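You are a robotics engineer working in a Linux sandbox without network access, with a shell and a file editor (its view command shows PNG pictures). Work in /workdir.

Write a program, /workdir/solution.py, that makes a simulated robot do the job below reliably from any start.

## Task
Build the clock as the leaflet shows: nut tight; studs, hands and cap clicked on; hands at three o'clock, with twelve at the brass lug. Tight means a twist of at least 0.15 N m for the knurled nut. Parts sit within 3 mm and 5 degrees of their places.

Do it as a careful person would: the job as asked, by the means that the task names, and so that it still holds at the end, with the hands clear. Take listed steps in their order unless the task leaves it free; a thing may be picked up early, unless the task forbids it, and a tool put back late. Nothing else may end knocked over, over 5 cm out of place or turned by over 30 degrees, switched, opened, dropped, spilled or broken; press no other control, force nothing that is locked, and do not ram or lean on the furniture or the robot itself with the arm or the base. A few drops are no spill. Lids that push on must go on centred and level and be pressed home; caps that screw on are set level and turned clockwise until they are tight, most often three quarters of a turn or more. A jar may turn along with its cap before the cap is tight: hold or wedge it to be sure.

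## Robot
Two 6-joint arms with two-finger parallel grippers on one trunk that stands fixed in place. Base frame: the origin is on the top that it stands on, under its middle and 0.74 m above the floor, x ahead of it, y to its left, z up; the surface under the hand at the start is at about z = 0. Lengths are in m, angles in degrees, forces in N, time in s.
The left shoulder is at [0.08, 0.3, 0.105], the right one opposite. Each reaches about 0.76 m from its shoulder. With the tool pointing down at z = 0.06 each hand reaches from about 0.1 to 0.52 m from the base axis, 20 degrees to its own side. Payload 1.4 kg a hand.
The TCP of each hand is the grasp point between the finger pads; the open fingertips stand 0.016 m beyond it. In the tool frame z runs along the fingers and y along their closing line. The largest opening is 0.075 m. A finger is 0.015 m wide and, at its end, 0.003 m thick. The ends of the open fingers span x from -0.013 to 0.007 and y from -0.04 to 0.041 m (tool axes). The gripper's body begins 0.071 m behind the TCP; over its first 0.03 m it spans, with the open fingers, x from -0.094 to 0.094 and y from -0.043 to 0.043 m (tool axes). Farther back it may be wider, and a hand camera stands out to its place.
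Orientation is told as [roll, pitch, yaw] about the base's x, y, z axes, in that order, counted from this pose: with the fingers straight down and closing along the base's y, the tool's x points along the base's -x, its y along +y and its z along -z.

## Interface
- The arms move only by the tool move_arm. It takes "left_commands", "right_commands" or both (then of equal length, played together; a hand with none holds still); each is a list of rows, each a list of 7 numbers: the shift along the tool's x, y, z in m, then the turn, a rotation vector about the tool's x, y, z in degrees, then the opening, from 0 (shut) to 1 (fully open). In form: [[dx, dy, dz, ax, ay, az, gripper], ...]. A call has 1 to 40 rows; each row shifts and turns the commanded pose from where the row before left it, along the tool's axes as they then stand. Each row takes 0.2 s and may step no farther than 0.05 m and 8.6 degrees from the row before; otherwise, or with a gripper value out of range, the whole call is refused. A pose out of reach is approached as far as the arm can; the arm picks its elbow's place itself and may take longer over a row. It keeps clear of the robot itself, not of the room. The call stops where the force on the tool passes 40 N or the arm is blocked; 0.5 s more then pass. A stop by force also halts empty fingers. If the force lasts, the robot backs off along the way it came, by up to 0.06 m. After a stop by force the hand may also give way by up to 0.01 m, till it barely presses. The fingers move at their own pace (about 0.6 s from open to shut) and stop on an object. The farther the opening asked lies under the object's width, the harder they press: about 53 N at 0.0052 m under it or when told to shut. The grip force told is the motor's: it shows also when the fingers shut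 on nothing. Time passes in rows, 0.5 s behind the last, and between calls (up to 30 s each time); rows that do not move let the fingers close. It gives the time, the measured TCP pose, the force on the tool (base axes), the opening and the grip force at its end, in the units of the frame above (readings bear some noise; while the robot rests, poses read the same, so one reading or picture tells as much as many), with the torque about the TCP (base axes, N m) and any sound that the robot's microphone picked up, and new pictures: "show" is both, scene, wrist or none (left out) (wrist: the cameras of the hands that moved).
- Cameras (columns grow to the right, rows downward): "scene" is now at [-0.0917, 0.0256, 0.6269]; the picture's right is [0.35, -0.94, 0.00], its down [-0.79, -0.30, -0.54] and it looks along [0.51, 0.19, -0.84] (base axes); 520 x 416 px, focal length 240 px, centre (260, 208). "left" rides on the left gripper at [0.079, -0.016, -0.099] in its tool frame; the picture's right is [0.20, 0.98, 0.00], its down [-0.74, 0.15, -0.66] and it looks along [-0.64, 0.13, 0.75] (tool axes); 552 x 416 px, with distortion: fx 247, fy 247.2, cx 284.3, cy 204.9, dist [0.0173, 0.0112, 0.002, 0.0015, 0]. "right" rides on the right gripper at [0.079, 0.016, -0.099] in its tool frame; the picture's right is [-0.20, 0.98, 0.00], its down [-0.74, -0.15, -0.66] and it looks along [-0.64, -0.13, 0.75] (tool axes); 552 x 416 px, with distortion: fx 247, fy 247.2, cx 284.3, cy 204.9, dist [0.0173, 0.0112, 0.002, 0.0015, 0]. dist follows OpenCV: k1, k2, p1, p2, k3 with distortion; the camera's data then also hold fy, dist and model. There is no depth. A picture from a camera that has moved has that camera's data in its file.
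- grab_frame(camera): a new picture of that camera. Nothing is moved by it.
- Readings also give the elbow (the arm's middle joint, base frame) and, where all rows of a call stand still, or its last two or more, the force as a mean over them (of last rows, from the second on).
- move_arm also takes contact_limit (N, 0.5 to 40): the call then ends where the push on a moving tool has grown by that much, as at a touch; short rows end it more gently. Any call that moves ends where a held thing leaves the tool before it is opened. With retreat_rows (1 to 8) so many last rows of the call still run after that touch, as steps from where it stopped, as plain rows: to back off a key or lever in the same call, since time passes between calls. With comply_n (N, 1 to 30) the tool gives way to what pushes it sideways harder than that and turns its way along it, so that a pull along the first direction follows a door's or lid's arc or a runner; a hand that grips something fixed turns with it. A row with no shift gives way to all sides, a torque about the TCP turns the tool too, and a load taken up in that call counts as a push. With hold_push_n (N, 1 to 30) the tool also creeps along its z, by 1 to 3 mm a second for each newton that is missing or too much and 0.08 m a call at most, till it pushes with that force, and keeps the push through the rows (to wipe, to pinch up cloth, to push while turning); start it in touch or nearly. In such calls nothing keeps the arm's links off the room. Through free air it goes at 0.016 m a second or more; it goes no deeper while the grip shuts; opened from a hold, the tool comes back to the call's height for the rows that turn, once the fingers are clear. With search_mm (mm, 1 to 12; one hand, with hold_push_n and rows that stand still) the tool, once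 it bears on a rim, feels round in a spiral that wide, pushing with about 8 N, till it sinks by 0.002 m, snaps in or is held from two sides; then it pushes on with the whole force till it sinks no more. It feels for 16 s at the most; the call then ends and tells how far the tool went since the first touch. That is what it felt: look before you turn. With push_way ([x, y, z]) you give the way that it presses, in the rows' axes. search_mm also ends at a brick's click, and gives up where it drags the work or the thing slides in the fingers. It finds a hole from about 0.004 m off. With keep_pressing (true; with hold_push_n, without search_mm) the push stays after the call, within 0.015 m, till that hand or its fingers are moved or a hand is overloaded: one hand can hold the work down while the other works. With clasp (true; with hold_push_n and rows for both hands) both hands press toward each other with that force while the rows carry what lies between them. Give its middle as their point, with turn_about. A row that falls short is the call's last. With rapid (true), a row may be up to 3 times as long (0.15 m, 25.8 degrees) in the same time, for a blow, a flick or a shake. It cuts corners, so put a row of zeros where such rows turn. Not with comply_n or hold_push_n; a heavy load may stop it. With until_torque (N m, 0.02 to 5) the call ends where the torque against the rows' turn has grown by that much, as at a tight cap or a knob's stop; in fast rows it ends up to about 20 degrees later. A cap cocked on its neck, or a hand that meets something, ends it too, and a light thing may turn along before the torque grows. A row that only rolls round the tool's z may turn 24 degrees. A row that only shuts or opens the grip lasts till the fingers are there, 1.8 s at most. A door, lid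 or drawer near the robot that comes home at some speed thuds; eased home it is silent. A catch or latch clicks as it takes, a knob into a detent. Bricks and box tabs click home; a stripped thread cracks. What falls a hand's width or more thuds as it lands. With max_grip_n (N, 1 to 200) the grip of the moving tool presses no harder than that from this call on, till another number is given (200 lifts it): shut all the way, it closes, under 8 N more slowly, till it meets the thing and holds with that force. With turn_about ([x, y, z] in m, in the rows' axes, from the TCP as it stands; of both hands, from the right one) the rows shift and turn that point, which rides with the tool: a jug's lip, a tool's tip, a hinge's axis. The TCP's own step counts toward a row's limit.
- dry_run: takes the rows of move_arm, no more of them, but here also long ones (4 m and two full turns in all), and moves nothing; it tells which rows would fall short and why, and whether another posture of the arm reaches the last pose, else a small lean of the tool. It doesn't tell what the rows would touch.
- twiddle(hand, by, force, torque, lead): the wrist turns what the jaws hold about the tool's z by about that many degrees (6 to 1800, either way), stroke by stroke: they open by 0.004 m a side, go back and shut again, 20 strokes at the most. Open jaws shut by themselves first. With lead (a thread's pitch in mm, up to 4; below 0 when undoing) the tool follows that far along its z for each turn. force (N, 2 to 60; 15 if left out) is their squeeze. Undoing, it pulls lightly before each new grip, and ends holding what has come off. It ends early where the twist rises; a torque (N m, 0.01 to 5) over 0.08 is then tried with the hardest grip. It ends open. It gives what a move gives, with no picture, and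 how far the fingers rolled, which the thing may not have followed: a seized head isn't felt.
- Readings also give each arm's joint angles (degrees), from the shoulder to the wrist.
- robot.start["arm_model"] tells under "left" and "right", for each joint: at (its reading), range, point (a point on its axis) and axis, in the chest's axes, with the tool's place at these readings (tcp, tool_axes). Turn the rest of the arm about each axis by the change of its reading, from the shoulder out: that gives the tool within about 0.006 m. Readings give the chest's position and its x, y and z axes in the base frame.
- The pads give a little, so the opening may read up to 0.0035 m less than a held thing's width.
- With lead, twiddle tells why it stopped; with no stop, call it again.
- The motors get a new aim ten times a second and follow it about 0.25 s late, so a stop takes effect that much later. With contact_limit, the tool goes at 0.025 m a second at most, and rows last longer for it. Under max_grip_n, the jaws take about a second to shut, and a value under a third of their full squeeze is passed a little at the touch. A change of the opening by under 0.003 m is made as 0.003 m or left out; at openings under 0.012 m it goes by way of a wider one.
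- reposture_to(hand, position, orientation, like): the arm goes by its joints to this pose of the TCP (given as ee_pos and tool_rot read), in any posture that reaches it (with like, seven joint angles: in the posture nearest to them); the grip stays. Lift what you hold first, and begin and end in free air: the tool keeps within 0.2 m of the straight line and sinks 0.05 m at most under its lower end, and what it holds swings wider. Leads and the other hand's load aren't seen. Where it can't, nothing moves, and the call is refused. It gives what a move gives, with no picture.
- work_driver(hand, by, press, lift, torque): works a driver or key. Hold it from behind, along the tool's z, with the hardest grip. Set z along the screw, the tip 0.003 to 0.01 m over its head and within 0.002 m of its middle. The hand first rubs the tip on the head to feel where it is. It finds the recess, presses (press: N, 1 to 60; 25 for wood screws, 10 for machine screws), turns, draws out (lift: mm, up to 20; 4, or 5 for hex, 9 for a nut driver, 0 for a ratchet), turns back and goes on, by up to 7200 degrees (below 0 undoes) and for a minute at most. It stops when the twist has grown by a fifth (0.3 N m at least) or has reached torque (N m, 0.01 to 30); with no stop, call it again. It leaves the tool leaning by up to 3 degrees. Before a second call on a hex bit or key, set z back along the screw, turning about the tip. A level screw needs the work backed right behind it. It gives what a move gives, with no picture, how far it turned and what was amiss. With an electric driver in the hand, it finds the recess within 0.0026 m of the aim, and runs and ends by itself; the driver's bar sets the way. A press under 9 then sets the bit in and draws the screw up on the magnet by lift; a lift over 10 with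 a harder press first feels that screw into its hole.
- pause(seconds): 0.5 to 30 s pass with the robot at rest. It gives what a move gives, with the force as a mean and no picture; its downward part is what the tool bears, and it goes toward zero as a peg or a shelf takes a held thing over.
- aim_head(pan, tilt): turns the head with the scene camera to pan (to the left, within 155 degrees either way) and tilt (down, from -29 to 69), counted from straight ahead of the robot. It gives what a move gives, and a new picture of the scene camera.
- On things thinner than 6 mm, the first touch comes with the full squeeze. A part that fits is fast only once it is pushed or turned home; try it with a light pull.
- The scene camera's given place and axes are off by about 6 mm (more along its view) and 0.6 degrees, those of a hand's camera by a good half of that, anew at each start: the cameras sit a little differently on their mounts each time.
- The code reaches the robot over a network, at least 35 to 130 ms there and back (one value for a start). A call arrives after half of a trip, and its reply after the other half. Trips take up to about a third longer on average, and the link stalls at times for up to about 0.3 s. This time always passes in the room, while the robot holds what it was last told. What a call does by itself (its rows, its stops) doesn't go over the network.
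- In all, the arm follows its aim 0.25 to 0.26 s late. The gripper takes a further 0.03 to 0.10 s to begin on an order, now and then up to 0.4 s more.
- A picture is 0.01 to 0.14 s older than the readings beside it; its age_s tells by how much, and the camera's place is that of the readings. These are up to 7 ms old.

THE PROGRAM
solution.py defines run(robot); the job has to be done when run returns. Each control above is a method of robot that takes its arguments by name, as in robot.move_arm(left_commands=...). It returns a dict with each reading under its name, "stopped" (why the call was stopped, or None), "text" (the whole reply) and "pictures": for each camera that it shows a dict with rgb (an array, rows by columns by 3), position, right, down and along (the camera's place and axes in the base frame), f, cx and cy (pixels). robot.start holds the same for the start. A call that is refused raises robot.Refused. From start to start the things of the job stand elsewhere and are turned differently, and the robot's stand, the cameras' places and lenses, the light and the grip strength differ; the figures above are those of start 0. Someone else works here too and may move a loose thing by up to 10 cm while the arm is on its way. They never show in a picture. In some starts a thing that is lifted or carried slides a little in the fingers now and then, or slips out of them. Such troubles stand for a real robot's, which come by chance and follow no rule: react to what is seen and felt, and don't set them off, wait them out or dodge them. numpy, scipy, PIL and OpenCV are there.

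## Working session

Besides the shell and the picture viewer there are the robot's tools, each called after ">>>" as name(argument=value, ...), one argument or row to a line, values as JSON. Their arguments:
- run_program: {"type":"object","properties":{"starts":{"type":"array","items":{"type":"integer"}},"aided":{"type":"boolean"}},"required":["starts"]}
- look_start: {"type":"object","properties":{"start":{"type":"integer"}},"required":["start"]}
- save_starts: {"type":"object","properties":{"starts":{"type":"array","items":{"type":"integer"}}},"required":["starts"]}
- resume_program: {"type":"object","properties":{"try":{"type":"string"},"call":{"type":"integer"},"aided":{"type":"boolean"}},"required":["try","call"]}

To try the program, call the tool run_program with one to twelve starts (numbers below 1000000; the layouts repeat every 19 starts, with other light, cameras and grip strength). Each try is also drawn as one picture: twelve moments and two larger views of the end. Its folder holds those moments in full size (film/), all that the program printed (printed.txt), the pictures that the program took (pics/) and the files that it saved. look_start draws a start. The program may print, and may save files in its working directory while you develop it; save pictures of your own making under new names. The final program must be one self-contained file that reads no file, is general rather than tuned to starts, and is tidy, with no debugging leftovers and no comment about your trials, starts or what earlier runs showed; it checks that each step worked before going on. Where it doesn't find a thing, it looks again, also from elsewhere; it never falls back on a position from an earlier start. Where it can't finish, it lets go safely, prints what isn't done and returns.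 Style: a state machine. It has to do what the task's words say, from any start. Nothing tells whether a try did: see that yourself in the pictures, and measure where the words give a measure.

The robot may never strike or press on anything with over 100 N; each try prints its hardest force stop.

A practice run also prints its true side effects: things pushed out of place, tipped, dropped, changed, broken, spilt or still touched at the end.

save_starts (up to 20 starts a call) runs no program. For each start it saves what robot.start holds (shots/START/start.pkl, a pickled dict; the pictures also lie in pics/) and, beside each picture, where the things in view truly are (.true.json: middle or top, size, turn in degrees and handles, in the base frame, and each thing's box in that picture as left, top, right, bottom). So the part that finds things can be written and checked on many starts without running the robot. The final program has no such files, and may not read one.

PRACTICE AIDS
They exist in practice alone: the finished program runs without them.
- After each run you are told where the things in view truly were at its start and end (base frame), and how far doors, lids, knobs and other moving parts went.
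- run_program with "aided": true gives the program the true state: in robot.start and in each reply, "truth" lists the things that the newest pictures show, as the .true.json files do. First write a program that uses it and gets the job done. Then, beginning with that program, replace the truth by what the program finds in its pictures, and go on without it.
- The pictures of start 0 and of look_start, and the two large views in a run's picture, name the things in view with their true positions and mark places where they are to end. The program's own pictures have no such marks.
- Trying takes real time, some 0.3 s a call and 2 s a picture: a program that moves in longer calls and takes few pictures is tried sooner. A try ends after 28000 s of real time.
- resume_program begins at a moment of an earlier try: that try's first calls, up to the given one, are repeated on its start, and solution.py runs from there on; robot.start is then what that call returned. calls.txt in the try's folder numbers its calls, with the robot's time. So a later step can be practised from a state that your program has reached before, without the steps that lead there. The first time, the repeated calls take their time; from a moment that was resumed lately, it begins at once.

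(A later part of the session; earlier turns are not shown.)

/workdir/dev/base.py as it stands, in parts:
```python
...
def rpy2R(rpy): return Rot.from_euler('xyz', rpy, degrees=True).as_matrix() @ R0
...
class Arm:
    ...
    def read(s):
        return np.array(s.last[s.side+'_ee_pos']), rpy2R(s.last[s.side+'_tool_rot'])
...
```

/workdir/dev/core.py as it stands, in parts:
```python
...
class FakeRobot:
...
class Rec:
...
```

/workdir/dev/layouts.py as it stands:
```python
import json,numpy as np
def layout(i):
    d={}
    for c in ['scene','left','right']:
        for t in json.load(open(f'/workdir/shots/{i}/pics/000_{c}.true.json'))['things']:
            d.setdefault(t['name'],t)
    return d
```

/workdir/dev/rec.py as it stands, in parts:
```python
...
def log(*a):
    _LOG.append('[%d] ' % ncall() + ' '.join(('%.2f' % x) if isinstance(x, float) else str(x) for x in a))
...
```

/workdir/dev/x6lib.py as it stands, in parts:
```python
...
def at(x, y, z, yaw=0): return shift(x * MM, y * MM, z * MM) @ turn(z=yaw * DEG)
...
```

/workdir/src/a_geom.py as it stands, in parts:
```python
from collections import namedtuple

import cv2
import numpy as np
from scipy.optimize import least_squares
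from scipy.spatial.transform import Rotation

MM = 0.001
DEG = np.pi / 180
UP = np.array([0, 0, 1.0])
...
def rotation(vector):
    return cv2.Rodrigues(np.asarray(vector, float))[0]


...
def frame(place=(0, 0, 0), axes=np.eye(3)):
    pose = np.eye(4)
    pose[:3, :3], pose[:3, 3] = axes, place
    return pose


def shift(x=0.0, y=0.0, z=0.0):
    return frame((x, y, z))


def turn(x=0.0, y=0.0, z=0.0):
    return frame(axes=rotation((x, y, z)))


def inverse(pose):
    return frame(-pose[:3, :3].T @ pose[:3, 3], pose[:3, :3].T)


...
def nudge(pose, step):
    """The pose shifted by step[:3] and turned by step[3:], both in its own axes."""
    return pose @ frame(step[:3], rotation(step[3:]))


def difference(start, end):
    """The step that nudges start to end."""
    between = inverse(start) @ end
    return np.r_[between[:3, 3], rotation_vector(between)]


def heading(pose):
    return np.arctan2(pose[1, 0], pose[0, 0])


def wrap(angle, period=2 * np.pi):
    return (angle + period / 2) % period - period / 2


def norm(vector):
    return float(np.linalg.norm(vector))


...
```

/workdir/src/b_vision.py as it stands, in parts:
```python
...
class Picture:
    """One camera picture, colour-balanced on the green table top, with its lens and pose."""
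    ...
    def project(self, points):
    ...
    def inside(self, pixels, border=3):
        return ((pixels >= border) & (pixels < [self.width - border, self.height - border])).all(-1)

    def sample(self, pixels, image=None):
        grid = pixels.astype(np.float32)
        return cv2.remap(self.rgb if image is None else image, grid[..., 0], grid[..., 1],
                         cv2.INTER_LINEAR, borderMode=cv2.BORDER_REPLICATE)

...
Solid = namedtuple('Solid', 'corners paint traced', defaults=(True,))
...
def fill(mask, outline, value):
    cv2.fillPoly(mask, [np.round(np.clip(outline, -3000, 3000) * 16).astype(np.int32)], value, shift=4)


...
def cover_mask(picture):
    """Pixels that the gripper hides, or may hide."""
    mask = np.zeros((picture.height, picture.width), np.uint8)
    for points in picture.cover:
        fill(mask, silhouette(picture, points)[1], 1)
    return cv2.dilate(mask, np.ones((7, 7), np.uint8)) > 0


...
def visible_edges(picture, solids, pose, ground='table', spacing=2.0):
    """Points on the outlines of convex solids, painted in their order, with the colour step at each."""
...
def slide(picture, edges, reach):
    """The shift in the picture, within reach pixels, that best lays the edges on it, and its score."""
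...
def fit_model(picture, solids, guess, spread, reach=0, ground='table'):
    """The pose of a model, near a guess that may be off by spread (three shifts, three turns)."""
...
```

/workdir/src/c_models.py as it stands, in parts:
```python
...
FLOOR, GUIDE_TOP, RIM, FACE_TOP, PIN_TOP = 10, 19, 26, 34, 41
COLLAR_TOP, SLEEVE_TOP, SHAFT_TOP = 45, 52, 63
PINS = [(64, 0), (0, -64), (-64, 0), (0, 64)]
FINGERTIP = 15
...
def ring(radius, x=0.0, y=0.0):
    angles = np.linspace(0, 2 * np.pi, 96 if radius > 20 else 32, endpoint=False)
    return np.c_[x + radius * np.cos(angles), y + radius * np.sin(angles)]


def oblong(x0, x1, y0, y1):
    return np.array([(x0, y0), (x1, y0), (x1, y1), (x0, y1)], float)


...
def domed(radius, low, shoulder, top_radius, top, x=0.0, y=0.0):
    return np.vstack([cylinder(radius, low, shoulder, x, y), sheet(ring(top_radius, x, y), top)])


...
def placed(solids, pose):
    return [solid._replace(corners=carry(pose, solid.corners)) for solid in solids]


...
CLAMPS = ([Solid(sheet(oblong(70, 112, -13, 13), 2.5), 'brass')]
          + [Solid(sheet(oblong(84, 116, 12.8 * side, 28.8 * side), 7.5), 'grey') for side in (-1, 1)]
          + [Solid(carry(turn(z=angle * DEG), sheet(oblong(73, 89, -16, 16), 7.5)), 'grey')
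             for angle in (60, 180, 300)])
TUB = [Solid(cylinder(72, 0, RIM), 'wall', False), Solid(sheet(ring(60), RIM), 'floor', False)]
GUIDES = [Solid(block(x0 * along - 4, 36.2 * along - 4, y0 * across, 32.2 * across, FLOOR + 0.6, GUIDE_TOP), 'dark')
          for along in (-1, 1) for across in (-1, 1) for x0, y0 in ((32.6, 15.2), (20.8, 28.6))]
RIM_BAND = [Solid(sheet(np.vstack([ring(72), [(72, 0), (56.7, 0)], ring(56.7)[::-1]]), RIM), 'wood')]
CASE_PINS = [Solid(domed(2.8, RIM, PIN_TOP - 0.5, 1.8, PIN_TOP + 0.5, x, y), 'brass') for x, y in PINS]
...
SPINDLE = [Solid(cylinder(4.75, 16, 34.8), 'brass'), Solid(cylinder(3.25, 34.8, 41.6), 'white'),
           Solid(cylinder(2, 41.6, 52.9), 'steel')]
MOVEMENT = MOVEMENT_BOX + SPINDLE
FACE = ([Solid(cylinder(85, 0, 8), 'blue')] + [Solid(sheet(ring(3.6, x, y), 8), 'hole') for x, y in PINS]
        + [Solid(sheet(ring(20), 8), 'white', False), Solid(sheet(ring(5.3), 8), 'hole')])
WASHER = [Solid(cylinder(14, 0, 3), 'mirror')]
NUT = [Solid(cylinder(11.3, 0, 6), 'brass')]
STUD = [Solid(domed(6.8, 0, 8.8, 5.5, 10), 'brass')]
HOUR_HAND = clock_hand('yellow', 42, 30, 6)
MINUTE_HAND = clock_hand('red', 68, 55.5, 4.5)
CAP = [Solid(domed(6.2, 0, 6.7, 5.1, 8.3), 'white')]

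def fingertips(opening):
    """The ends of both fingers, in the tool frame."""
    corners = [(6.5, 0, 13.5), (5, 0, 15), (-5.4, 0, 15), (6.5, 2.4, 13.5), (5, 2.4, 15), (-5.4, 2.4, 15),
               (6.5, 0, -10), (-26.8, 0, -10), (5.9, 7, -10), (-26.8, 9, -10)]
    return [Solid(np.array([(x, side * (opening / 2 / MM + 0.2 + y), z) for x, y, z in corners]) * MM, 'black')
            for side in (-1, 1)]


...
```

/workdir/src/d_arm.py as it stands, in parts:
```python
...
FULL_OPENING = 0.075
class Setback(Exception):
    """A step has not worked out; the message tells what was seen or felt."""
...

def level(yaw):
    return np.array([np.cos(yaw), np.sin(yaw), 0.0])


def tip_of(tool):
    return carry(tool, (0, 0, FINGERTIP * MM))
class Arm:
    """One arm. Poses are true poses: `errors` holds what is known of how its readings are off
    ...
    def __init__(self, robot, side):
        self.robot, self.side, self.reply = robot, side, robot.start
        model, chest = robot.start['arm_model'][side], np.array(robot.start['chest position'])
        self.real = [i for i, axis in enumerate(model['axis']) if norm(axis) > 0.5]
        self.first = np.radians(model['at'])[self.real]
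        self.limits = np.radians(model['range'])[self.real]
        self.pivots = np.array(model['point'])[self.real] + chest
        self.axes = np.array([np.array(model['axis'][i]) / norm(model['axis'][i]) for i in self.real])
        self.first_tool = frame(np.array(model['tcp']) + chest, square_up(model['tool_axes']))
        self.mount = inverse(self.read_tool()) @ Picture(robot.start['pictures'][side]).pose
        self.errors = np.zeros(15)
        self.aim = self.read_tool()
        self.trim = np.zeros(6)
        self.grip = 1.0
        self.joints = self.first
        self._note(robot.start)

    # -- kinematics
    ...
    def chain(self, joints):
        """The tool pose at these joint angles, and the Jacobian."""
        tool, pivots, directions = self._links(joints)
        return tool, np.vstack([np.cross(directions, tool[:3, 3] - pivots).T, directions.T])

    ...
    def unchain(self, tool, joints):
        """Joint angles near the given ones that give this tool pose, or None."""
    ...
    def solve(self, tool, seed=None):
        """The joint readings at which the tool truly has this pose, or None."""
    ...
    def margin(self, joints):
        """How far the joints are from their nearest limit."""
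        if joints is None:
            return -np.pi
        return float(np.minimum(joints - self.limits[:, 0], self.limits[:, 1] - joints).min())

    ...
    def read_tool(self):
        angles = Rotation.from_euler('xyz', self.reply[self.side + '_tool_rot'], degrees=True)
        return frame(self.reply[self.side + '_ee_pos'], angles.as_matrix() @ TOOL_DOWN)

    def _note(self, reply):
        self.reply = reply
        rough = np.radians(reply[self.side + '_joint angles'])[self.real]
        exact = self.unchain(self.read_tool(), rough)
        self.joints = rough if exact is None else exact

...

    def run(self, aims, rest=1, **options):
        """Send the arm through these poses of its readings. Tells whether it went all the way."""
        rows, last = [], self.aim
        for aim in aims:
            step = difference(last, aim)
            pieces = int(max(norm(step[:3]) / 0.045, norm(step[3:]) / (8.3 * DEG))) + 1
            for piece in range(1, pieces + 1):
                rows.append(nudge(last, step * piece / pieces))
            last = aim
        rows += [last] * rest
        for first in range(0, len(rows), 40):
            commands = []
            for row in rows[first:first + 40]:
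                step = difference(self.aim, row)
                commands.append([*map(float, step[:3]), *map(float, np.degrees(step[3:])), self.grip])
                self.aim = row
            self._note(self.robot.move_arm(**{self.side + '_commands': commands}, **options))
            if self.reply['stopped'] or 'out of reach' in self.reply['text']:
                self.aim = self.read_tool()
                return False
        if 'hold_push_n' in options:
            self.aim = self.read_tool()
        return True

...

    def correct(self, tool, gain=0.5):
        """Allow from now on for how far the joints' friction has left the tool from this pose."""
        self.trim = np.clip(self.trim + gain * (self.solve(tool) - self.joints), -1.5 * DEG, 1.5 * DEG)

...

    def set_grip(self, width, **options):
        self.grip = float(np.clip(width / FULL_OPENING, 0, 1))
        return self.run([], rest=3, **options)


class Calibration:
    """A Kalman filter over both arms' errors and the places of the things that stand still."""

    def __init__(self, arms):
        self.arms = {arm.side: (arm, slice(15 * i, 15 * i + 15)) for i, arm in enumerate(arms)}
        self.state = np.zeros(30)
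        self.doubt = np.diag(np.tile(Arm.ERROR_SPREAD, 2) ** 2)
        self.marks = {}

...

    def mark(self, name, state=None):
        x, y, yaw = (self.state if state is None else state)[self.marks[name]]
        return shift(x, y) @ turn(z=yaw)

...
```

View /workdir/pics/a.png

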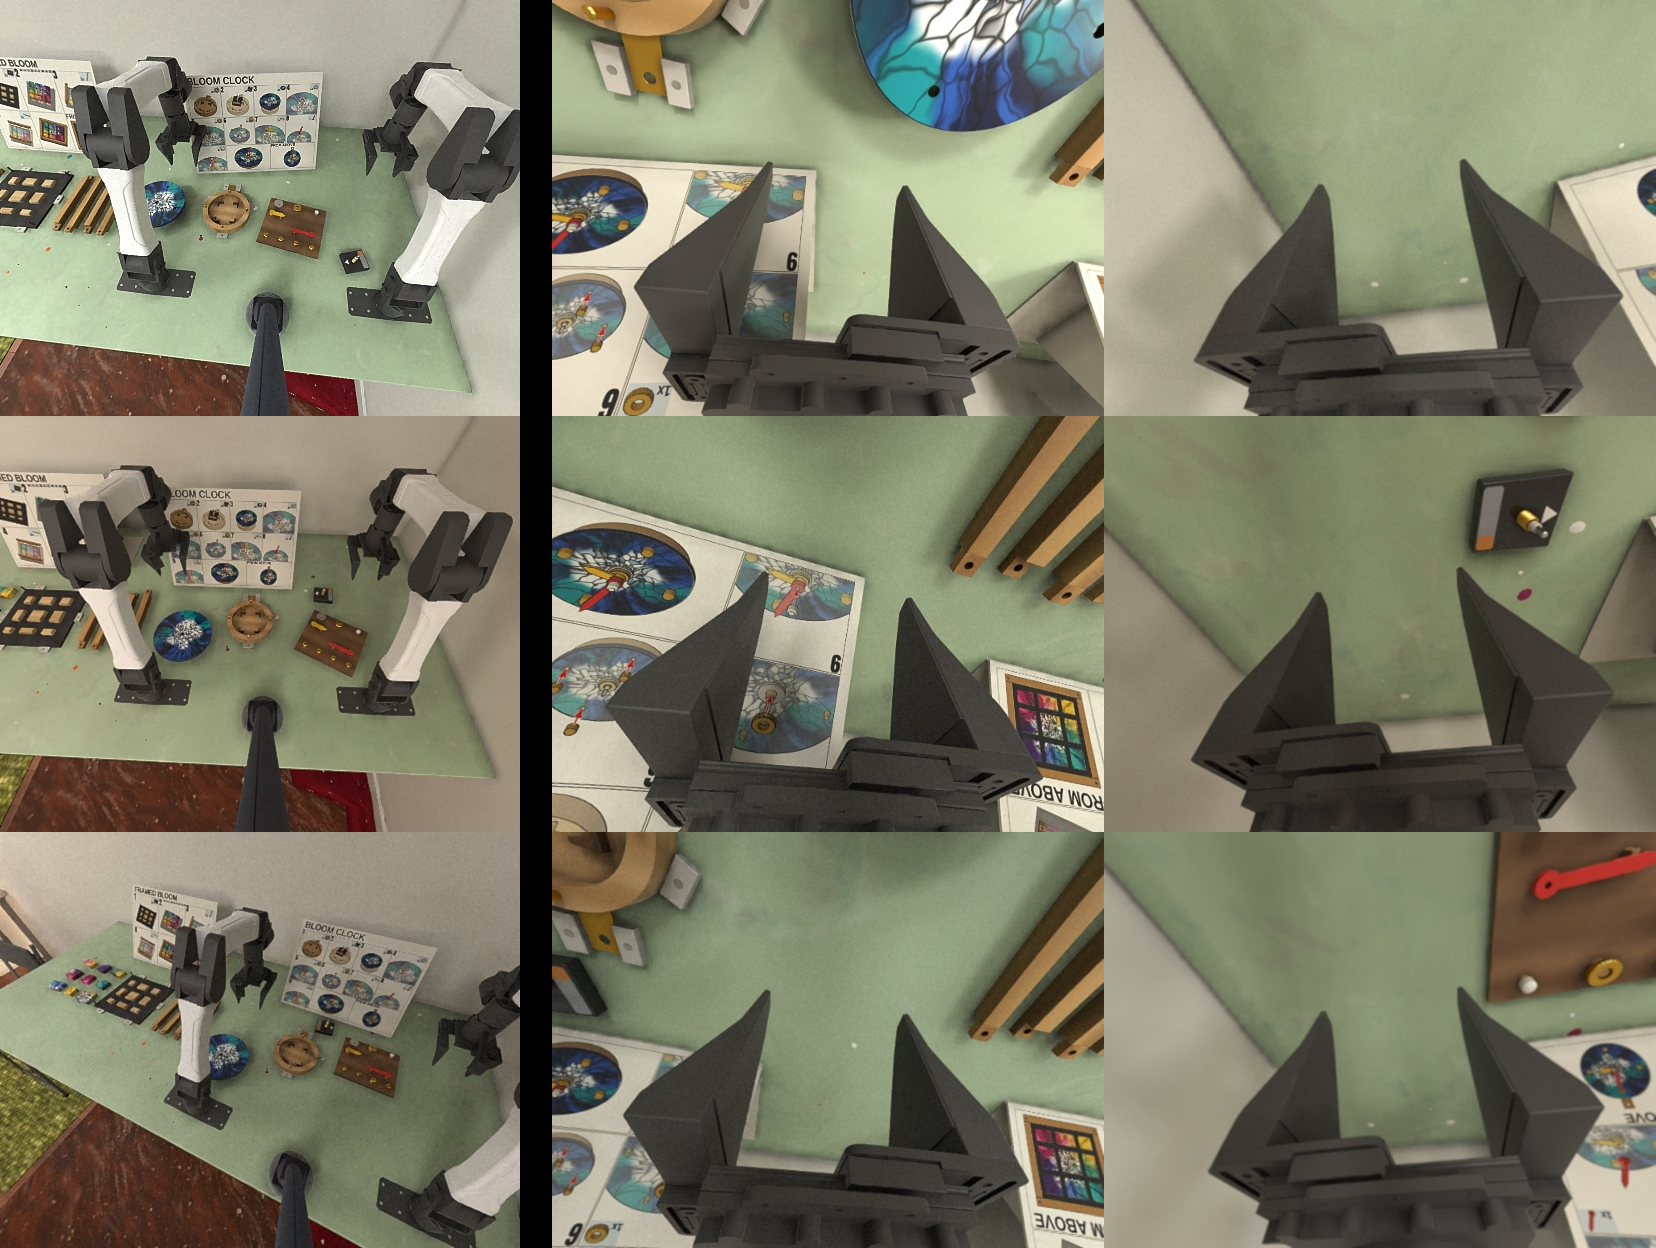

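```bash
cd /workdir && cat > src/c_survey.py <<'E'

# ---------------------------------------------------------------- finding things roughly, by colour and outline

def colour_mask(picture, kind):
    """Where the picture shows one kind of surface."""
    rgb = picture.rgb + 2
    red, blue, light = np.log(rgb[..., 0] / rgb[..., 1]), np.log(rgb[..., 2] / rgb[..., 1]), rgb.mean(2)
    masks = {'brown': (red > 0.06) & (blue < -0.25) & (light > 30),
             'blue': (blue - red > 0.25) & (red < -0.2),
             'black': (light < 62) & (abs(red) < 0.2) & (abs(blue + 0.1) < 0.25),
             'pale': (light > 85) & (red > -0.075) & (blue > -0.22)}
    return masks[kind] & ~cover_mask(picture)


def find_outline(picture, kind, outline, height, headings=(0,), area=(0.1, 0.62, -0.42, 0.48), count=3):
    """Poses at which an outline (mm) lying at this height is filled and its surroundings are not, the best first."""
    cell = 3 * MM
    reach = int(np.abs(outline).max() * 1.42 * MM / cell) + 8
    xs, ys = (np.arange(low - reach * cell, high + reach * cell, cell) for low, high in (area[:2], area[2:]))
    pixels = picture.project(np.stack(np.meshgrid(xs, ys, [height * MM], indexing='ij'), -1)[:, :, 0])
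    plan = picture.sample(pixels, colour_mask(picture, kind).astype(np.float32)) * picture.inside(pixels)
    scores = []
    for yaw in headings:
        inner = np.zeros((2 * reach + 1, 2 * reach + 1), np.uint8)
        fill(inner, (outline @ rotation((0, 0, yaw))[:2, :2].T * MM / cell)[:, ::-1] + reach, 1)
        outer = cv2.dilate(inner, cv2.getStructuringElement(cv2.MORPH_ELLIPSE, (13, 13))) - inner
        scores.append(cv2.filter2D(plan, -1, inner / inner.sum() - outer / outer.sum())[reach:-reach, reach:-reach])
    best, found = np.max(scores, 0), []
    for _ in range(count):
        i, j = np.unravel_index(best.argmax(), best.shape)
        yaw = headings[np.argmax([score[i, j] for score in scores])]
        found.append((float(best[i, j]), shift(xs[i + reach], ys[j + reach]) @ turn(z=yaw)))
        cv2.circle(best, (int(j), int(i)), reach // 2, -1, -1)
    return found


OUTLINES = {'case': ('brown', ring(73), 20, [0]),
            'board': ('brown', oblong(-90, 90, -81.5, 81.5), 7, np.arange(-180, 0, 3) * DEG),
            'face': ('blue', ring(85), 36, [0]),
            'movement': ('black', oblong(-33, 33, -30, 30), 10, np.arange(0, 90, 15) * DEG),
            'leaflet': ('pale', oblong(0, 30, -215, 215), 0, np.arange(-30, 31, 2) * DEG)}
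E
cd dev && cat > t15.py <<'E'
from core import *
from layouts import layout
import time
N={'case':'clock case','board':'peg board','face':'poured clock face','movement':'clock movement','leaflet':'clock leaflet'}
for i in range(19):
    rb=FakeRobot(i); p=Picture(rb.start['pictures']['scene']); d=layout(i); out=[]; t0=time.time()
    for k,v in OUTLINES.items():
        f=find_outline(p,*v); t=d[N[k]]; c=np.array(t['centre'][:2])
        if k=='case': c[0]-=.02
        if k=='leaflet': c-=0.0965*level((t['yaw']+90)*DEG)[:2]
        e=[norm(x[1][:2,3]-c)/MM for x in f]; j=int(np.argmin(e))
        ex=''
        if k=='board': ex=' %+.0f°'%(wrap(heading(f[j][1])-t['yaw']*DEG,np.pi)/DEG)
        if k=='leaflet': ex=' dx%+.0f %+.0f°'%((f[j][1][0,3]-c[0])/MM,wrap(heading(f[j][1])-(t['yaw']+90)*DEG,np.pi)/DEG)
        out.append('%s #%d %.2f/%.2f %.0fmm%s'%(k,j,f[j][0],f[1 if j==0 else 0][0],e[j],ex))
    print(i,' | '.join(out),'%.1fs'%(time.time()-t0))
E
python t15.py
```

```text
0 case #0 0.84/0.43 8mm | board #0 0.89/0.64 13mm -1° | face #0 0.23/0.17 13mm | movement #0 0.59/0.44 19mm | leaflet #0 0.54/0.33 11mm dx-10 +0° 0.5s
1 case #0 0.77/0.42 0mm | board #0 0.91/0.67 0mm -1° | face #0 0.48/0.17 3mm | movement #0 0.56/0.47 11mm | leaflet #0 0.52/0.32 7mm dx+6 +1° 0.5s
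2 case #0 0.72/0.41 12mm | board #0 0.91/0.68 11mm +1° | face #0 0.48/0.17 15mm | movement #0 0.53/0.47 20mm | leaflet #0 0.56/0.31 22mm dx+21 +1° 0.5s
3 case #0 0.82/0.43 1mm | board #0 0.89/0.65 1mm +2° | face #0 0.36/0.18 8mm | movement #2 0.44/0.46 11mm | leaflet #0 0.55/0.32 4mm dx+3 +1° 0.5s
4 case #0 0.83/0.43 4mm | board #0 0.88/0.65 2mm -1° | face #0 0.50/0.16 7mm | movement #0 0.55/0.46 5mm | leaflet #0 0.56/0.33 5mm dx-1 +0° 0.5s
5 case #0 0.83/0.42 6mm | board #0 0.88/0.64 0mm +1° | face #0 0.22/0.17 24mm | movement #0 0.55/0.46 12mm | leaflet #0 0.52/0.32 5mm dx-4 +0° 0.5s
6 case #0 0.77/0.42 7mm | board #0 0.92/0.68 8mm +1° | face #0 0.53/0.21 6mm | movement #1 0.50/0.50 13mm | leaflet #0 0.55/0.32 10mm dx+9 +2° 0.5s
7 case #0 0.82/0.44 4mm | board #0 0.90/0.65 6mm +0° | face #0 0.54/0.18 5mm | movement #0 0.60/0.47 9mm | leaflet #0 0.54/0.31 3mm dx-2 +0° 0.5s
8 case #0 0.84/0.43 4mm | board #0 0.89/0.65 3mm -3° | face #0 0.38/0.17 15mm | movement #0 0.51/0.48 7mm | leaflet #0 0.51/0.30 24mm dx+0 +0° 0.5s
9 case #0 0.81/0.45 7mm | board #0 0.87/0.65 8mm +2° | face #0 0.43/0.19 13mm | movement #0 0.57/0.45 10mm | leaflet #0 0.41/0.29 37mm dx-5 +0° 0.5s
10 case #0 0.79/0.41 8mm | board #0 0.89/0.65 5mm -1° | face #0 0.52/0.19 9mm | movement #0 0.57/0.45 8mm | leaflet #0 0.50/0.32 6mm dx-0 +1° 0.5s
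11 case #0 0.78/0.43 19mm | board #0 0.90/0.66 17mm -1° | face #0 0.47/0.17 23mm | movement #0 0.50/0.48 13mm | leaflet #0 0.54/0.32 21mm dx+9 +1° 0.5s
12 case #0 0.79/0.43 12mm | board #0 0.89/0.67 7mm +1° | face #0 0.25/0.18 16mm | movement #0 0.49/0.43 11mm | leaflet #0 0.58/0.33 24mm dx+6 +0° 0.5s
13 case #0 0.75/0.41 6mm | board #0 0.90/0.67 7mm +2° | face #0 0.53/0.20 10mm | movement #0 0.59/0.46 2mm | leaflet #0 0.46/0.35 12mm dx+10 +1° 0.5s
14 case #0 0.79/0.44 9mm | board #0 0.90/0.67 13mm -1° | face #0 0.47/0.17 11mm | movement #0 0.55/0.45 21mm | leaflet #0 0.56/0.33 14mm dx-14 +0° 0.5s
15 case #0 0.79/0.42 9mm | board #0 0.91/0.65 6mm +0° | face #0 0.34/0.18 16mm | movement #0 0.61/0.48 4mm | leaflet #0 0.52/0.31 15mm dx+13 +1° 0.5s
16 case #0 0.77/0.43 9mm | board #0 0.90/0.68 9mm +0° | face #0 0.54/0.22 9mm | movement #0 0.51/0.45 11mm | leaflet #0 0.56/0.33 7mm dx-7 +0° 0.5s
17 case #0 0.81/0.42 6mm | board #0 0.89/0.64 11mm +1° | face #0 0.41/0.17 1mm | movement #1 0.45/0.45 8mm | leaflet #0 0.48/0.31 11mm dx+0 +0° 0.5s
18 case #0 0.80/0.42 4mm | board #0 0.90/0.66 4mm +0° | face #0 0.27/0.18 14mm | movement #2 0.54/0.59 9mm | leaflet #0 0.53/0.32 10mm dx+7 +0° 0.5s
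```

```bash
cd /workdir/dev && python - <<'E'
from core import *
for run,calls in (('011_start11',(67,69,70)),('011_start15',(79,81,82))):
    r=Rec(run); A=Arm(FakeRobot(int(run.split('start')[1])),'right')
    def tool(rep): return frame(rep['right_ee_pos'],rpy2R(rep['right_tool_rot']))
    aim=tool(r.start)
    for i,(n,kw,rep) in enumerate(r.calls,1):
        if n!='move_arm' or 'right_commands' not in kw: continue
        for row in kw['right_commands']: aim=nudge(aim,np.r_[row[:3],np.radians(row[3:6])])
        if rep['stopped']: aim=tool(rep)
        if i in calls or i==calls[0]-3:
            t=tool(rep); q=A.unchain(t,np.radians(rep['right_joint angles'])[A.real]); qa=A.unchain(aim,q)
            J=A.chain(q)[1]; pred=-J.T@np.r_[UP,np.cross(t[:3,:3]@(0,0,0.081),UP)]/A.STIFFNESS
            print(i,'err',((t-aim)[:3,3]/MM).round(1),np.degrees(q-qa).round(2),'per N',np.degrees(pred).round(2),((J@pred)[:3]/MM).round(1))
E
```

```text
64 err [ 0.1 -0.9  2.5] [-0.09 -0.59  1.03 -1.07 -0.31 -0.23] per N [ 0.    0.5   0.33  1.35 -0.39 -0.25] [ -1.4  -2.2 -13.2]
67 err [ -2.5  -2.3 -23.2] [ 0.06  0.96  1.04  1.06 -0.5  -0.31] per N [ 0.    0.5   0.34  1.33 -0.44 -0.24] [ -1.5  -1.7 -13.4]
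69 err [  0.4  -2.3 -20. ] [-0.19  0.77  0.51  2.05 -0.63  0.04] per N [ 0.    0.5   0.34  1.37 -0.31 -0.25] [ -1.1  -1.5 -13.3]
70 err [ -0.5  -2.4 -15.3] [-0.2   0.93  0.32  1.49 -0.48 -0.44] per N [ 0.    0.35  0.29  1.61 -0.18 -0.25] [ -1.3  -2.3 -10.8]
76 err [ 0.5 -1.2  4.3] [-0.12 -0.79  0.85 -0.61 -0.19 -0.24] per N [ 0.    0.47  0.3   0.99  0.67 -0.23] [ -0.3  -2.4 -10.2]
79 err [  0.   -2.9 -11.2] [-0.05  0.01  1.36  0.57  0.62 -0.03] per N [ 0.    0.47  0.3   0.98  0.69 -0.22] [  0.3  -1.8 -10.3]
81 err [ -0.9  -0.1 -18.4] [ 0.16  0.94  0.74  1.1   0.83 -0.56] per N [ 0.    0.47  0.31  1.13  0.28 -0.25] [ -0.2  -0.9 -10.2]
82 err [  0.8   1.5 -10.4] [ 0.14  0.57  0.25  0.43  1.95 -0.62] per N [ 0.    0.31  0.18  0.18  1.14 -0.25] [ 0.9  0.4 -5.9]
```

```bash
cd /workdir && python - <<'E'
import re
s=open('src/a_geom.py').read()
s=s.replace("from collections import namedtuple\n","from collections import namedtuple\nfrom enum import Enum, auto\nfrom itertools import product\n").replace("from scipy.optimize import least_squares\n","")
s=s.replace('''def inverse(pose):''','''def at(x, y, z=0.0, yaw=0.0):
    """A level pose, given in mm and degrees."""
    return shift(x * MM, y * MM, z * MM) @ turn(z=yaw * DEG)


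def inverse(pose):''')
s=s.replace('''def wrap(angle''','''def tilt(pose):
    return float(np.arccos(np.clip(pose[2, 2], -1, 1)))


def levelled(pose):
    return frame(pose[:3, 3]) @ turn(z=heading(pose))


def level(yaw):
    return np.array([np.cos(yaw), np.sin(yaw), 0.0])


def wrap(angle''')
open('src/a_geom.py','w').write(s)

s=open('src/b_vision.py').read()
s=s.replace("np.ones((7, 7), np.uint8)) > 0","np.ones((5, 5), np.uint8)) > 0")
s+='''

def recognise(picture, solids, guesses, spread, reach, ground='table'):
    """The best fit from the three most promising of many guesses."""
    def promise(guess):
        edges = visible_edges(picture, solids, guess, ground)
        return 0 if edges is None else slide(picture, edges, reach)[1] * min(1, len(edges.pixels) / 20)

    guesses = sorted(guesses, key=promise, reverse=True)[:3]
    return max((fit_model(picture, solids, guess, spread, reach, ground) for guess in guesses),
               key=lambda fit: fit.quality)


def turnings(pose, step, span=180):
    return [pose @ turn(z=angle * DEG) for angle in np.arange(-span, span, step)]
'''
open('src/b_vision.py','w').write(s)

s=open('src/c_models.py').read()
a=s.index("def fingertips(opening)")
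s=s[:a].rstrip()+'''

Part = namedtuple('Part', 'model width hold stock seat ledges sink')
"""width: between the fingers; hold: of the fingertips above its bottom; stock: its place on the peg board;
seat: its place in the case; ledges: heights above the seat where it can catch on its way down;
sink: how far it slips past the last ledge before it needs a push or a turn."""
PARTS = {
    'movement': Part(MOVEMENT, 56, 5, None, at(0, 0, FLOOR), (9,), 7),
    'face': Part(FACE, 8, 2, None, at(0, 0, RIM), (), 0),
    'washer': Part(WASHER, 28, 0, at(-60, 58.8, 16), at(0, 0, FACE_TOP), (29, 18, 11), 6),
    'nut': Part(NUT, 23, 1.5, at(0, 58.8, 16), at(0, 0, 37), (26, 15, 8), 2),
    **{'stud at %d' % hour: Part(STUD, 14, 3.5, at(x, -61.4, 16), at(*pin, FACE_TOP), (7,), 4)
       for hour, x, pin in zip((12, 3, 6, 9), (-66, -22, 22, 66), PINS)},
    'hour hand': Part(HOUR_HAND, 16, 1.5, at(-70, 18.4, 16), at(0, 0, COLLAR_TOP, -90), (18, 7), 4),
    'minute hand': Part(MINUTE_HAND, 16, 2, at(60, -21.4, 16, 180), at(0, 0, SLEEVE_TOP), (11,), 6),
    'cap': Part(CAP, 12, 2.5, at(60, 58.8, 16), at(0, 0, 58), (5,), 3)}
POINTED = ('movement', 'hour hand', 'minute hand')


def clock(fitted):
    """The case with these parts on it."""
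    def seated(name):
        return placed(PARTS[name].model, PARTS[name].seat) if name in fitted else []

    def spindle(index, low):
        piece = placed(SPINDLE, PARTS['movement'].seat)[index]
        return [piece._replace(corners=np.maximum(piece.corners, (-1, -1, low * MM)))]

    if 'face' not in fitted:
        return CLAMPS + TUB + GUIDES + RIM_BAND + seated('movement') + CASE_PINS
    solids = seated('face')
    for name, (x, y) in zip(list(PARTS)[4:8], PINS):
        solids += seated(name) or [Solid(domed(2.8, FACE_TOP, PIN_TOP - 0.5, 1.8, PIN_TOP + 0.5, x, y), 'brass')]
    solids += seated('washer') + (seated('nut') or spindle(0, 37 if 'washer' in fitted else FACE_TOP))
    solids += seated('hour hand') or spindle(1, COLLAR_TOP)
    return solids + seated('minute hand') + (seated('cap') or spindle(2, 58 if 'minute hand' in fitted else 0))


'''+s[a:]
open('src/c_models.py','w').write(s)

s=open('src/d_arm.py').read()
s=s.replace('''def level(yaw):
    return np.array([np.cos(yaw), np.sin(yaw), 0.0])


''','')
s=s.replace("        self.grip = 1.0\n","        self.grip = 1.0\n        self.load = (0.0, np.zeros(3))\n        self.heard = ''\n")
s=s.replace("        self.reply = reply\n        rough","        self.reply = reply\n        self.heard += str(reply.get('heard') or '')\n        rough")
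a,b=s.index("    def run(self, aims"),s.index("    def correct(self")
s=s[:a]+'''    def _send(self, aims, rest=1, **options):
        """Send the arm through these poses of its readings. False where a torque asked for has ended it."""
        rows, last = [], self.aim
        for aim in aims:
            step = difference(last, aim)
            pieces = int(max(norm(step[:3]) / 0.045, norm(step[3:]) / (8.4 * DEG))) + 1
            rows += [nudge(last, step * piece / pieces) for piece in range(1, pieces + 1)]
            last = aim
        rows += [last] * rest
        for first in range(0, len(rows), 40):
            commands = []
            for row in rows[first:first + 40]:
                step = difference(self.aim, row)
                commands.append([*map(float, step[:3]), *map(float, np.degrees(step[3:])), self.grip])
                self.aim = row
            self._note(self.robot.move_arm(**{self.side + '_commands': commands}, **options))
            stopped = self.reply['stopped'] or ('out of reach' if 'out of reach' in self.reply['text'] else None)
            if stopped:
                self.aim = self.read_tool()
                if 'torque grew' in stopped:
                    return False
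                raise Setback('the %s hand did not get there (%s)' % (self.side, stopped))
        return True

    def _aim_for(self, joints, push=0.0):
        """What to command so that the soft joints come to these readings, bearing the load and pressing down."""
        tool, jacobian = self.chain(joints)
        wrench = sum(force * np.r_[UP, np.cross(tool[:3, :3] @ point, UP)]
                     for force, point in (self.load, (-push, (0, 0, FINGERTIP * MM))))
        return self.chain(joints + self.trim + jacobian.T @ wrench / self.STIFFNESS)[0]

    def glide(self, *tools, pace=0.02, push=0.0, **options):
        """Go straight from pose to pose, pace at most in a row; with push, pressing down by that force."""
        joints, aims = self.joints, [self.aim]
        for tool in tools:
            joints = self.solve(tool, joints)
            if self.margin(joints) < 0:
                raise Setback('the %s hand cannot reach the place' % self.side)
            start, step = aims[-1], difference(aims[-1], self._aim_for(joints, push))
            count = int(max(norm(step[:3]) / pace, norm(step[3:]) / (8.3 * DEG))) + 1
            aims += [nudge(start, step * i / count) for i in range(1, count + 1)]
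        return self._send(aims[1:], **options)

    def swing(self, joints, **options):
        """Go to a posture by way of the joints, and no lower than the straight line."""
        start, ends = self.joints, (self.chain(self.joints)[0], self.chain(joints)[0])
        count = int(max(norm(difference(*ends)[:3]) / 0.022, np.abs(joints - start).max() / (5.5 * DEG))) + 2
        aims, self.trim = [], np.zeros(6)
        for share in np.arange(1, count + 1) / count:
            share = share - 0.6 * np.sin(2 * np.pi * share) / (2 * np.pi)
            between = start + (joints - start) * share
            tool = self.chain(between)[0]
            raised = self.unchain(shift(z=max(0, ends[0][2, 3] * (1 - share) + ends[1][2, 3] * share - tool[2, 3]))
                                  @ tool, between)
            aims.append(self._aim_for(raised if self.margin(raised) > 2 * DEG else between))
        self._send(aims, **options)

'''+s[b:]
a,b=s.index("    def set_grip(self"),s.index("class Calibration")
s=s[:a]+'''    def set_grip(self, width, wait=True):
        self.grip = float(np.clip(width / FULL_OPENING, 0, 1))
        if wait:
            self._send([], rest=3)

    def holds(self, width):
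        return self.grip == 0 and -3.6 * MM < self.opening - width < 1.2 * MM


'''+s[b:]
s=s.replace('''    def mark(self, name, state=None):''','''    def loosen(self, name):
        """Allow for a thing having been nudged."""
        self.doubt[self.marks[name], self.marks[name]] += np.diag([2 * MM, 2 * MM, 1.5 * DEG]) ** 2

    def mark(self, name, state=None):''')
s=re.sub(r'\bat\b(?=[\], )]|$)(?<!\w at)', 'at', s)
open('src/d_arm.py','w').write(s)
E
grep -n "\bat\b *[=,\]]" src/d_arm.py | head -20
```

```text
(no output)
```

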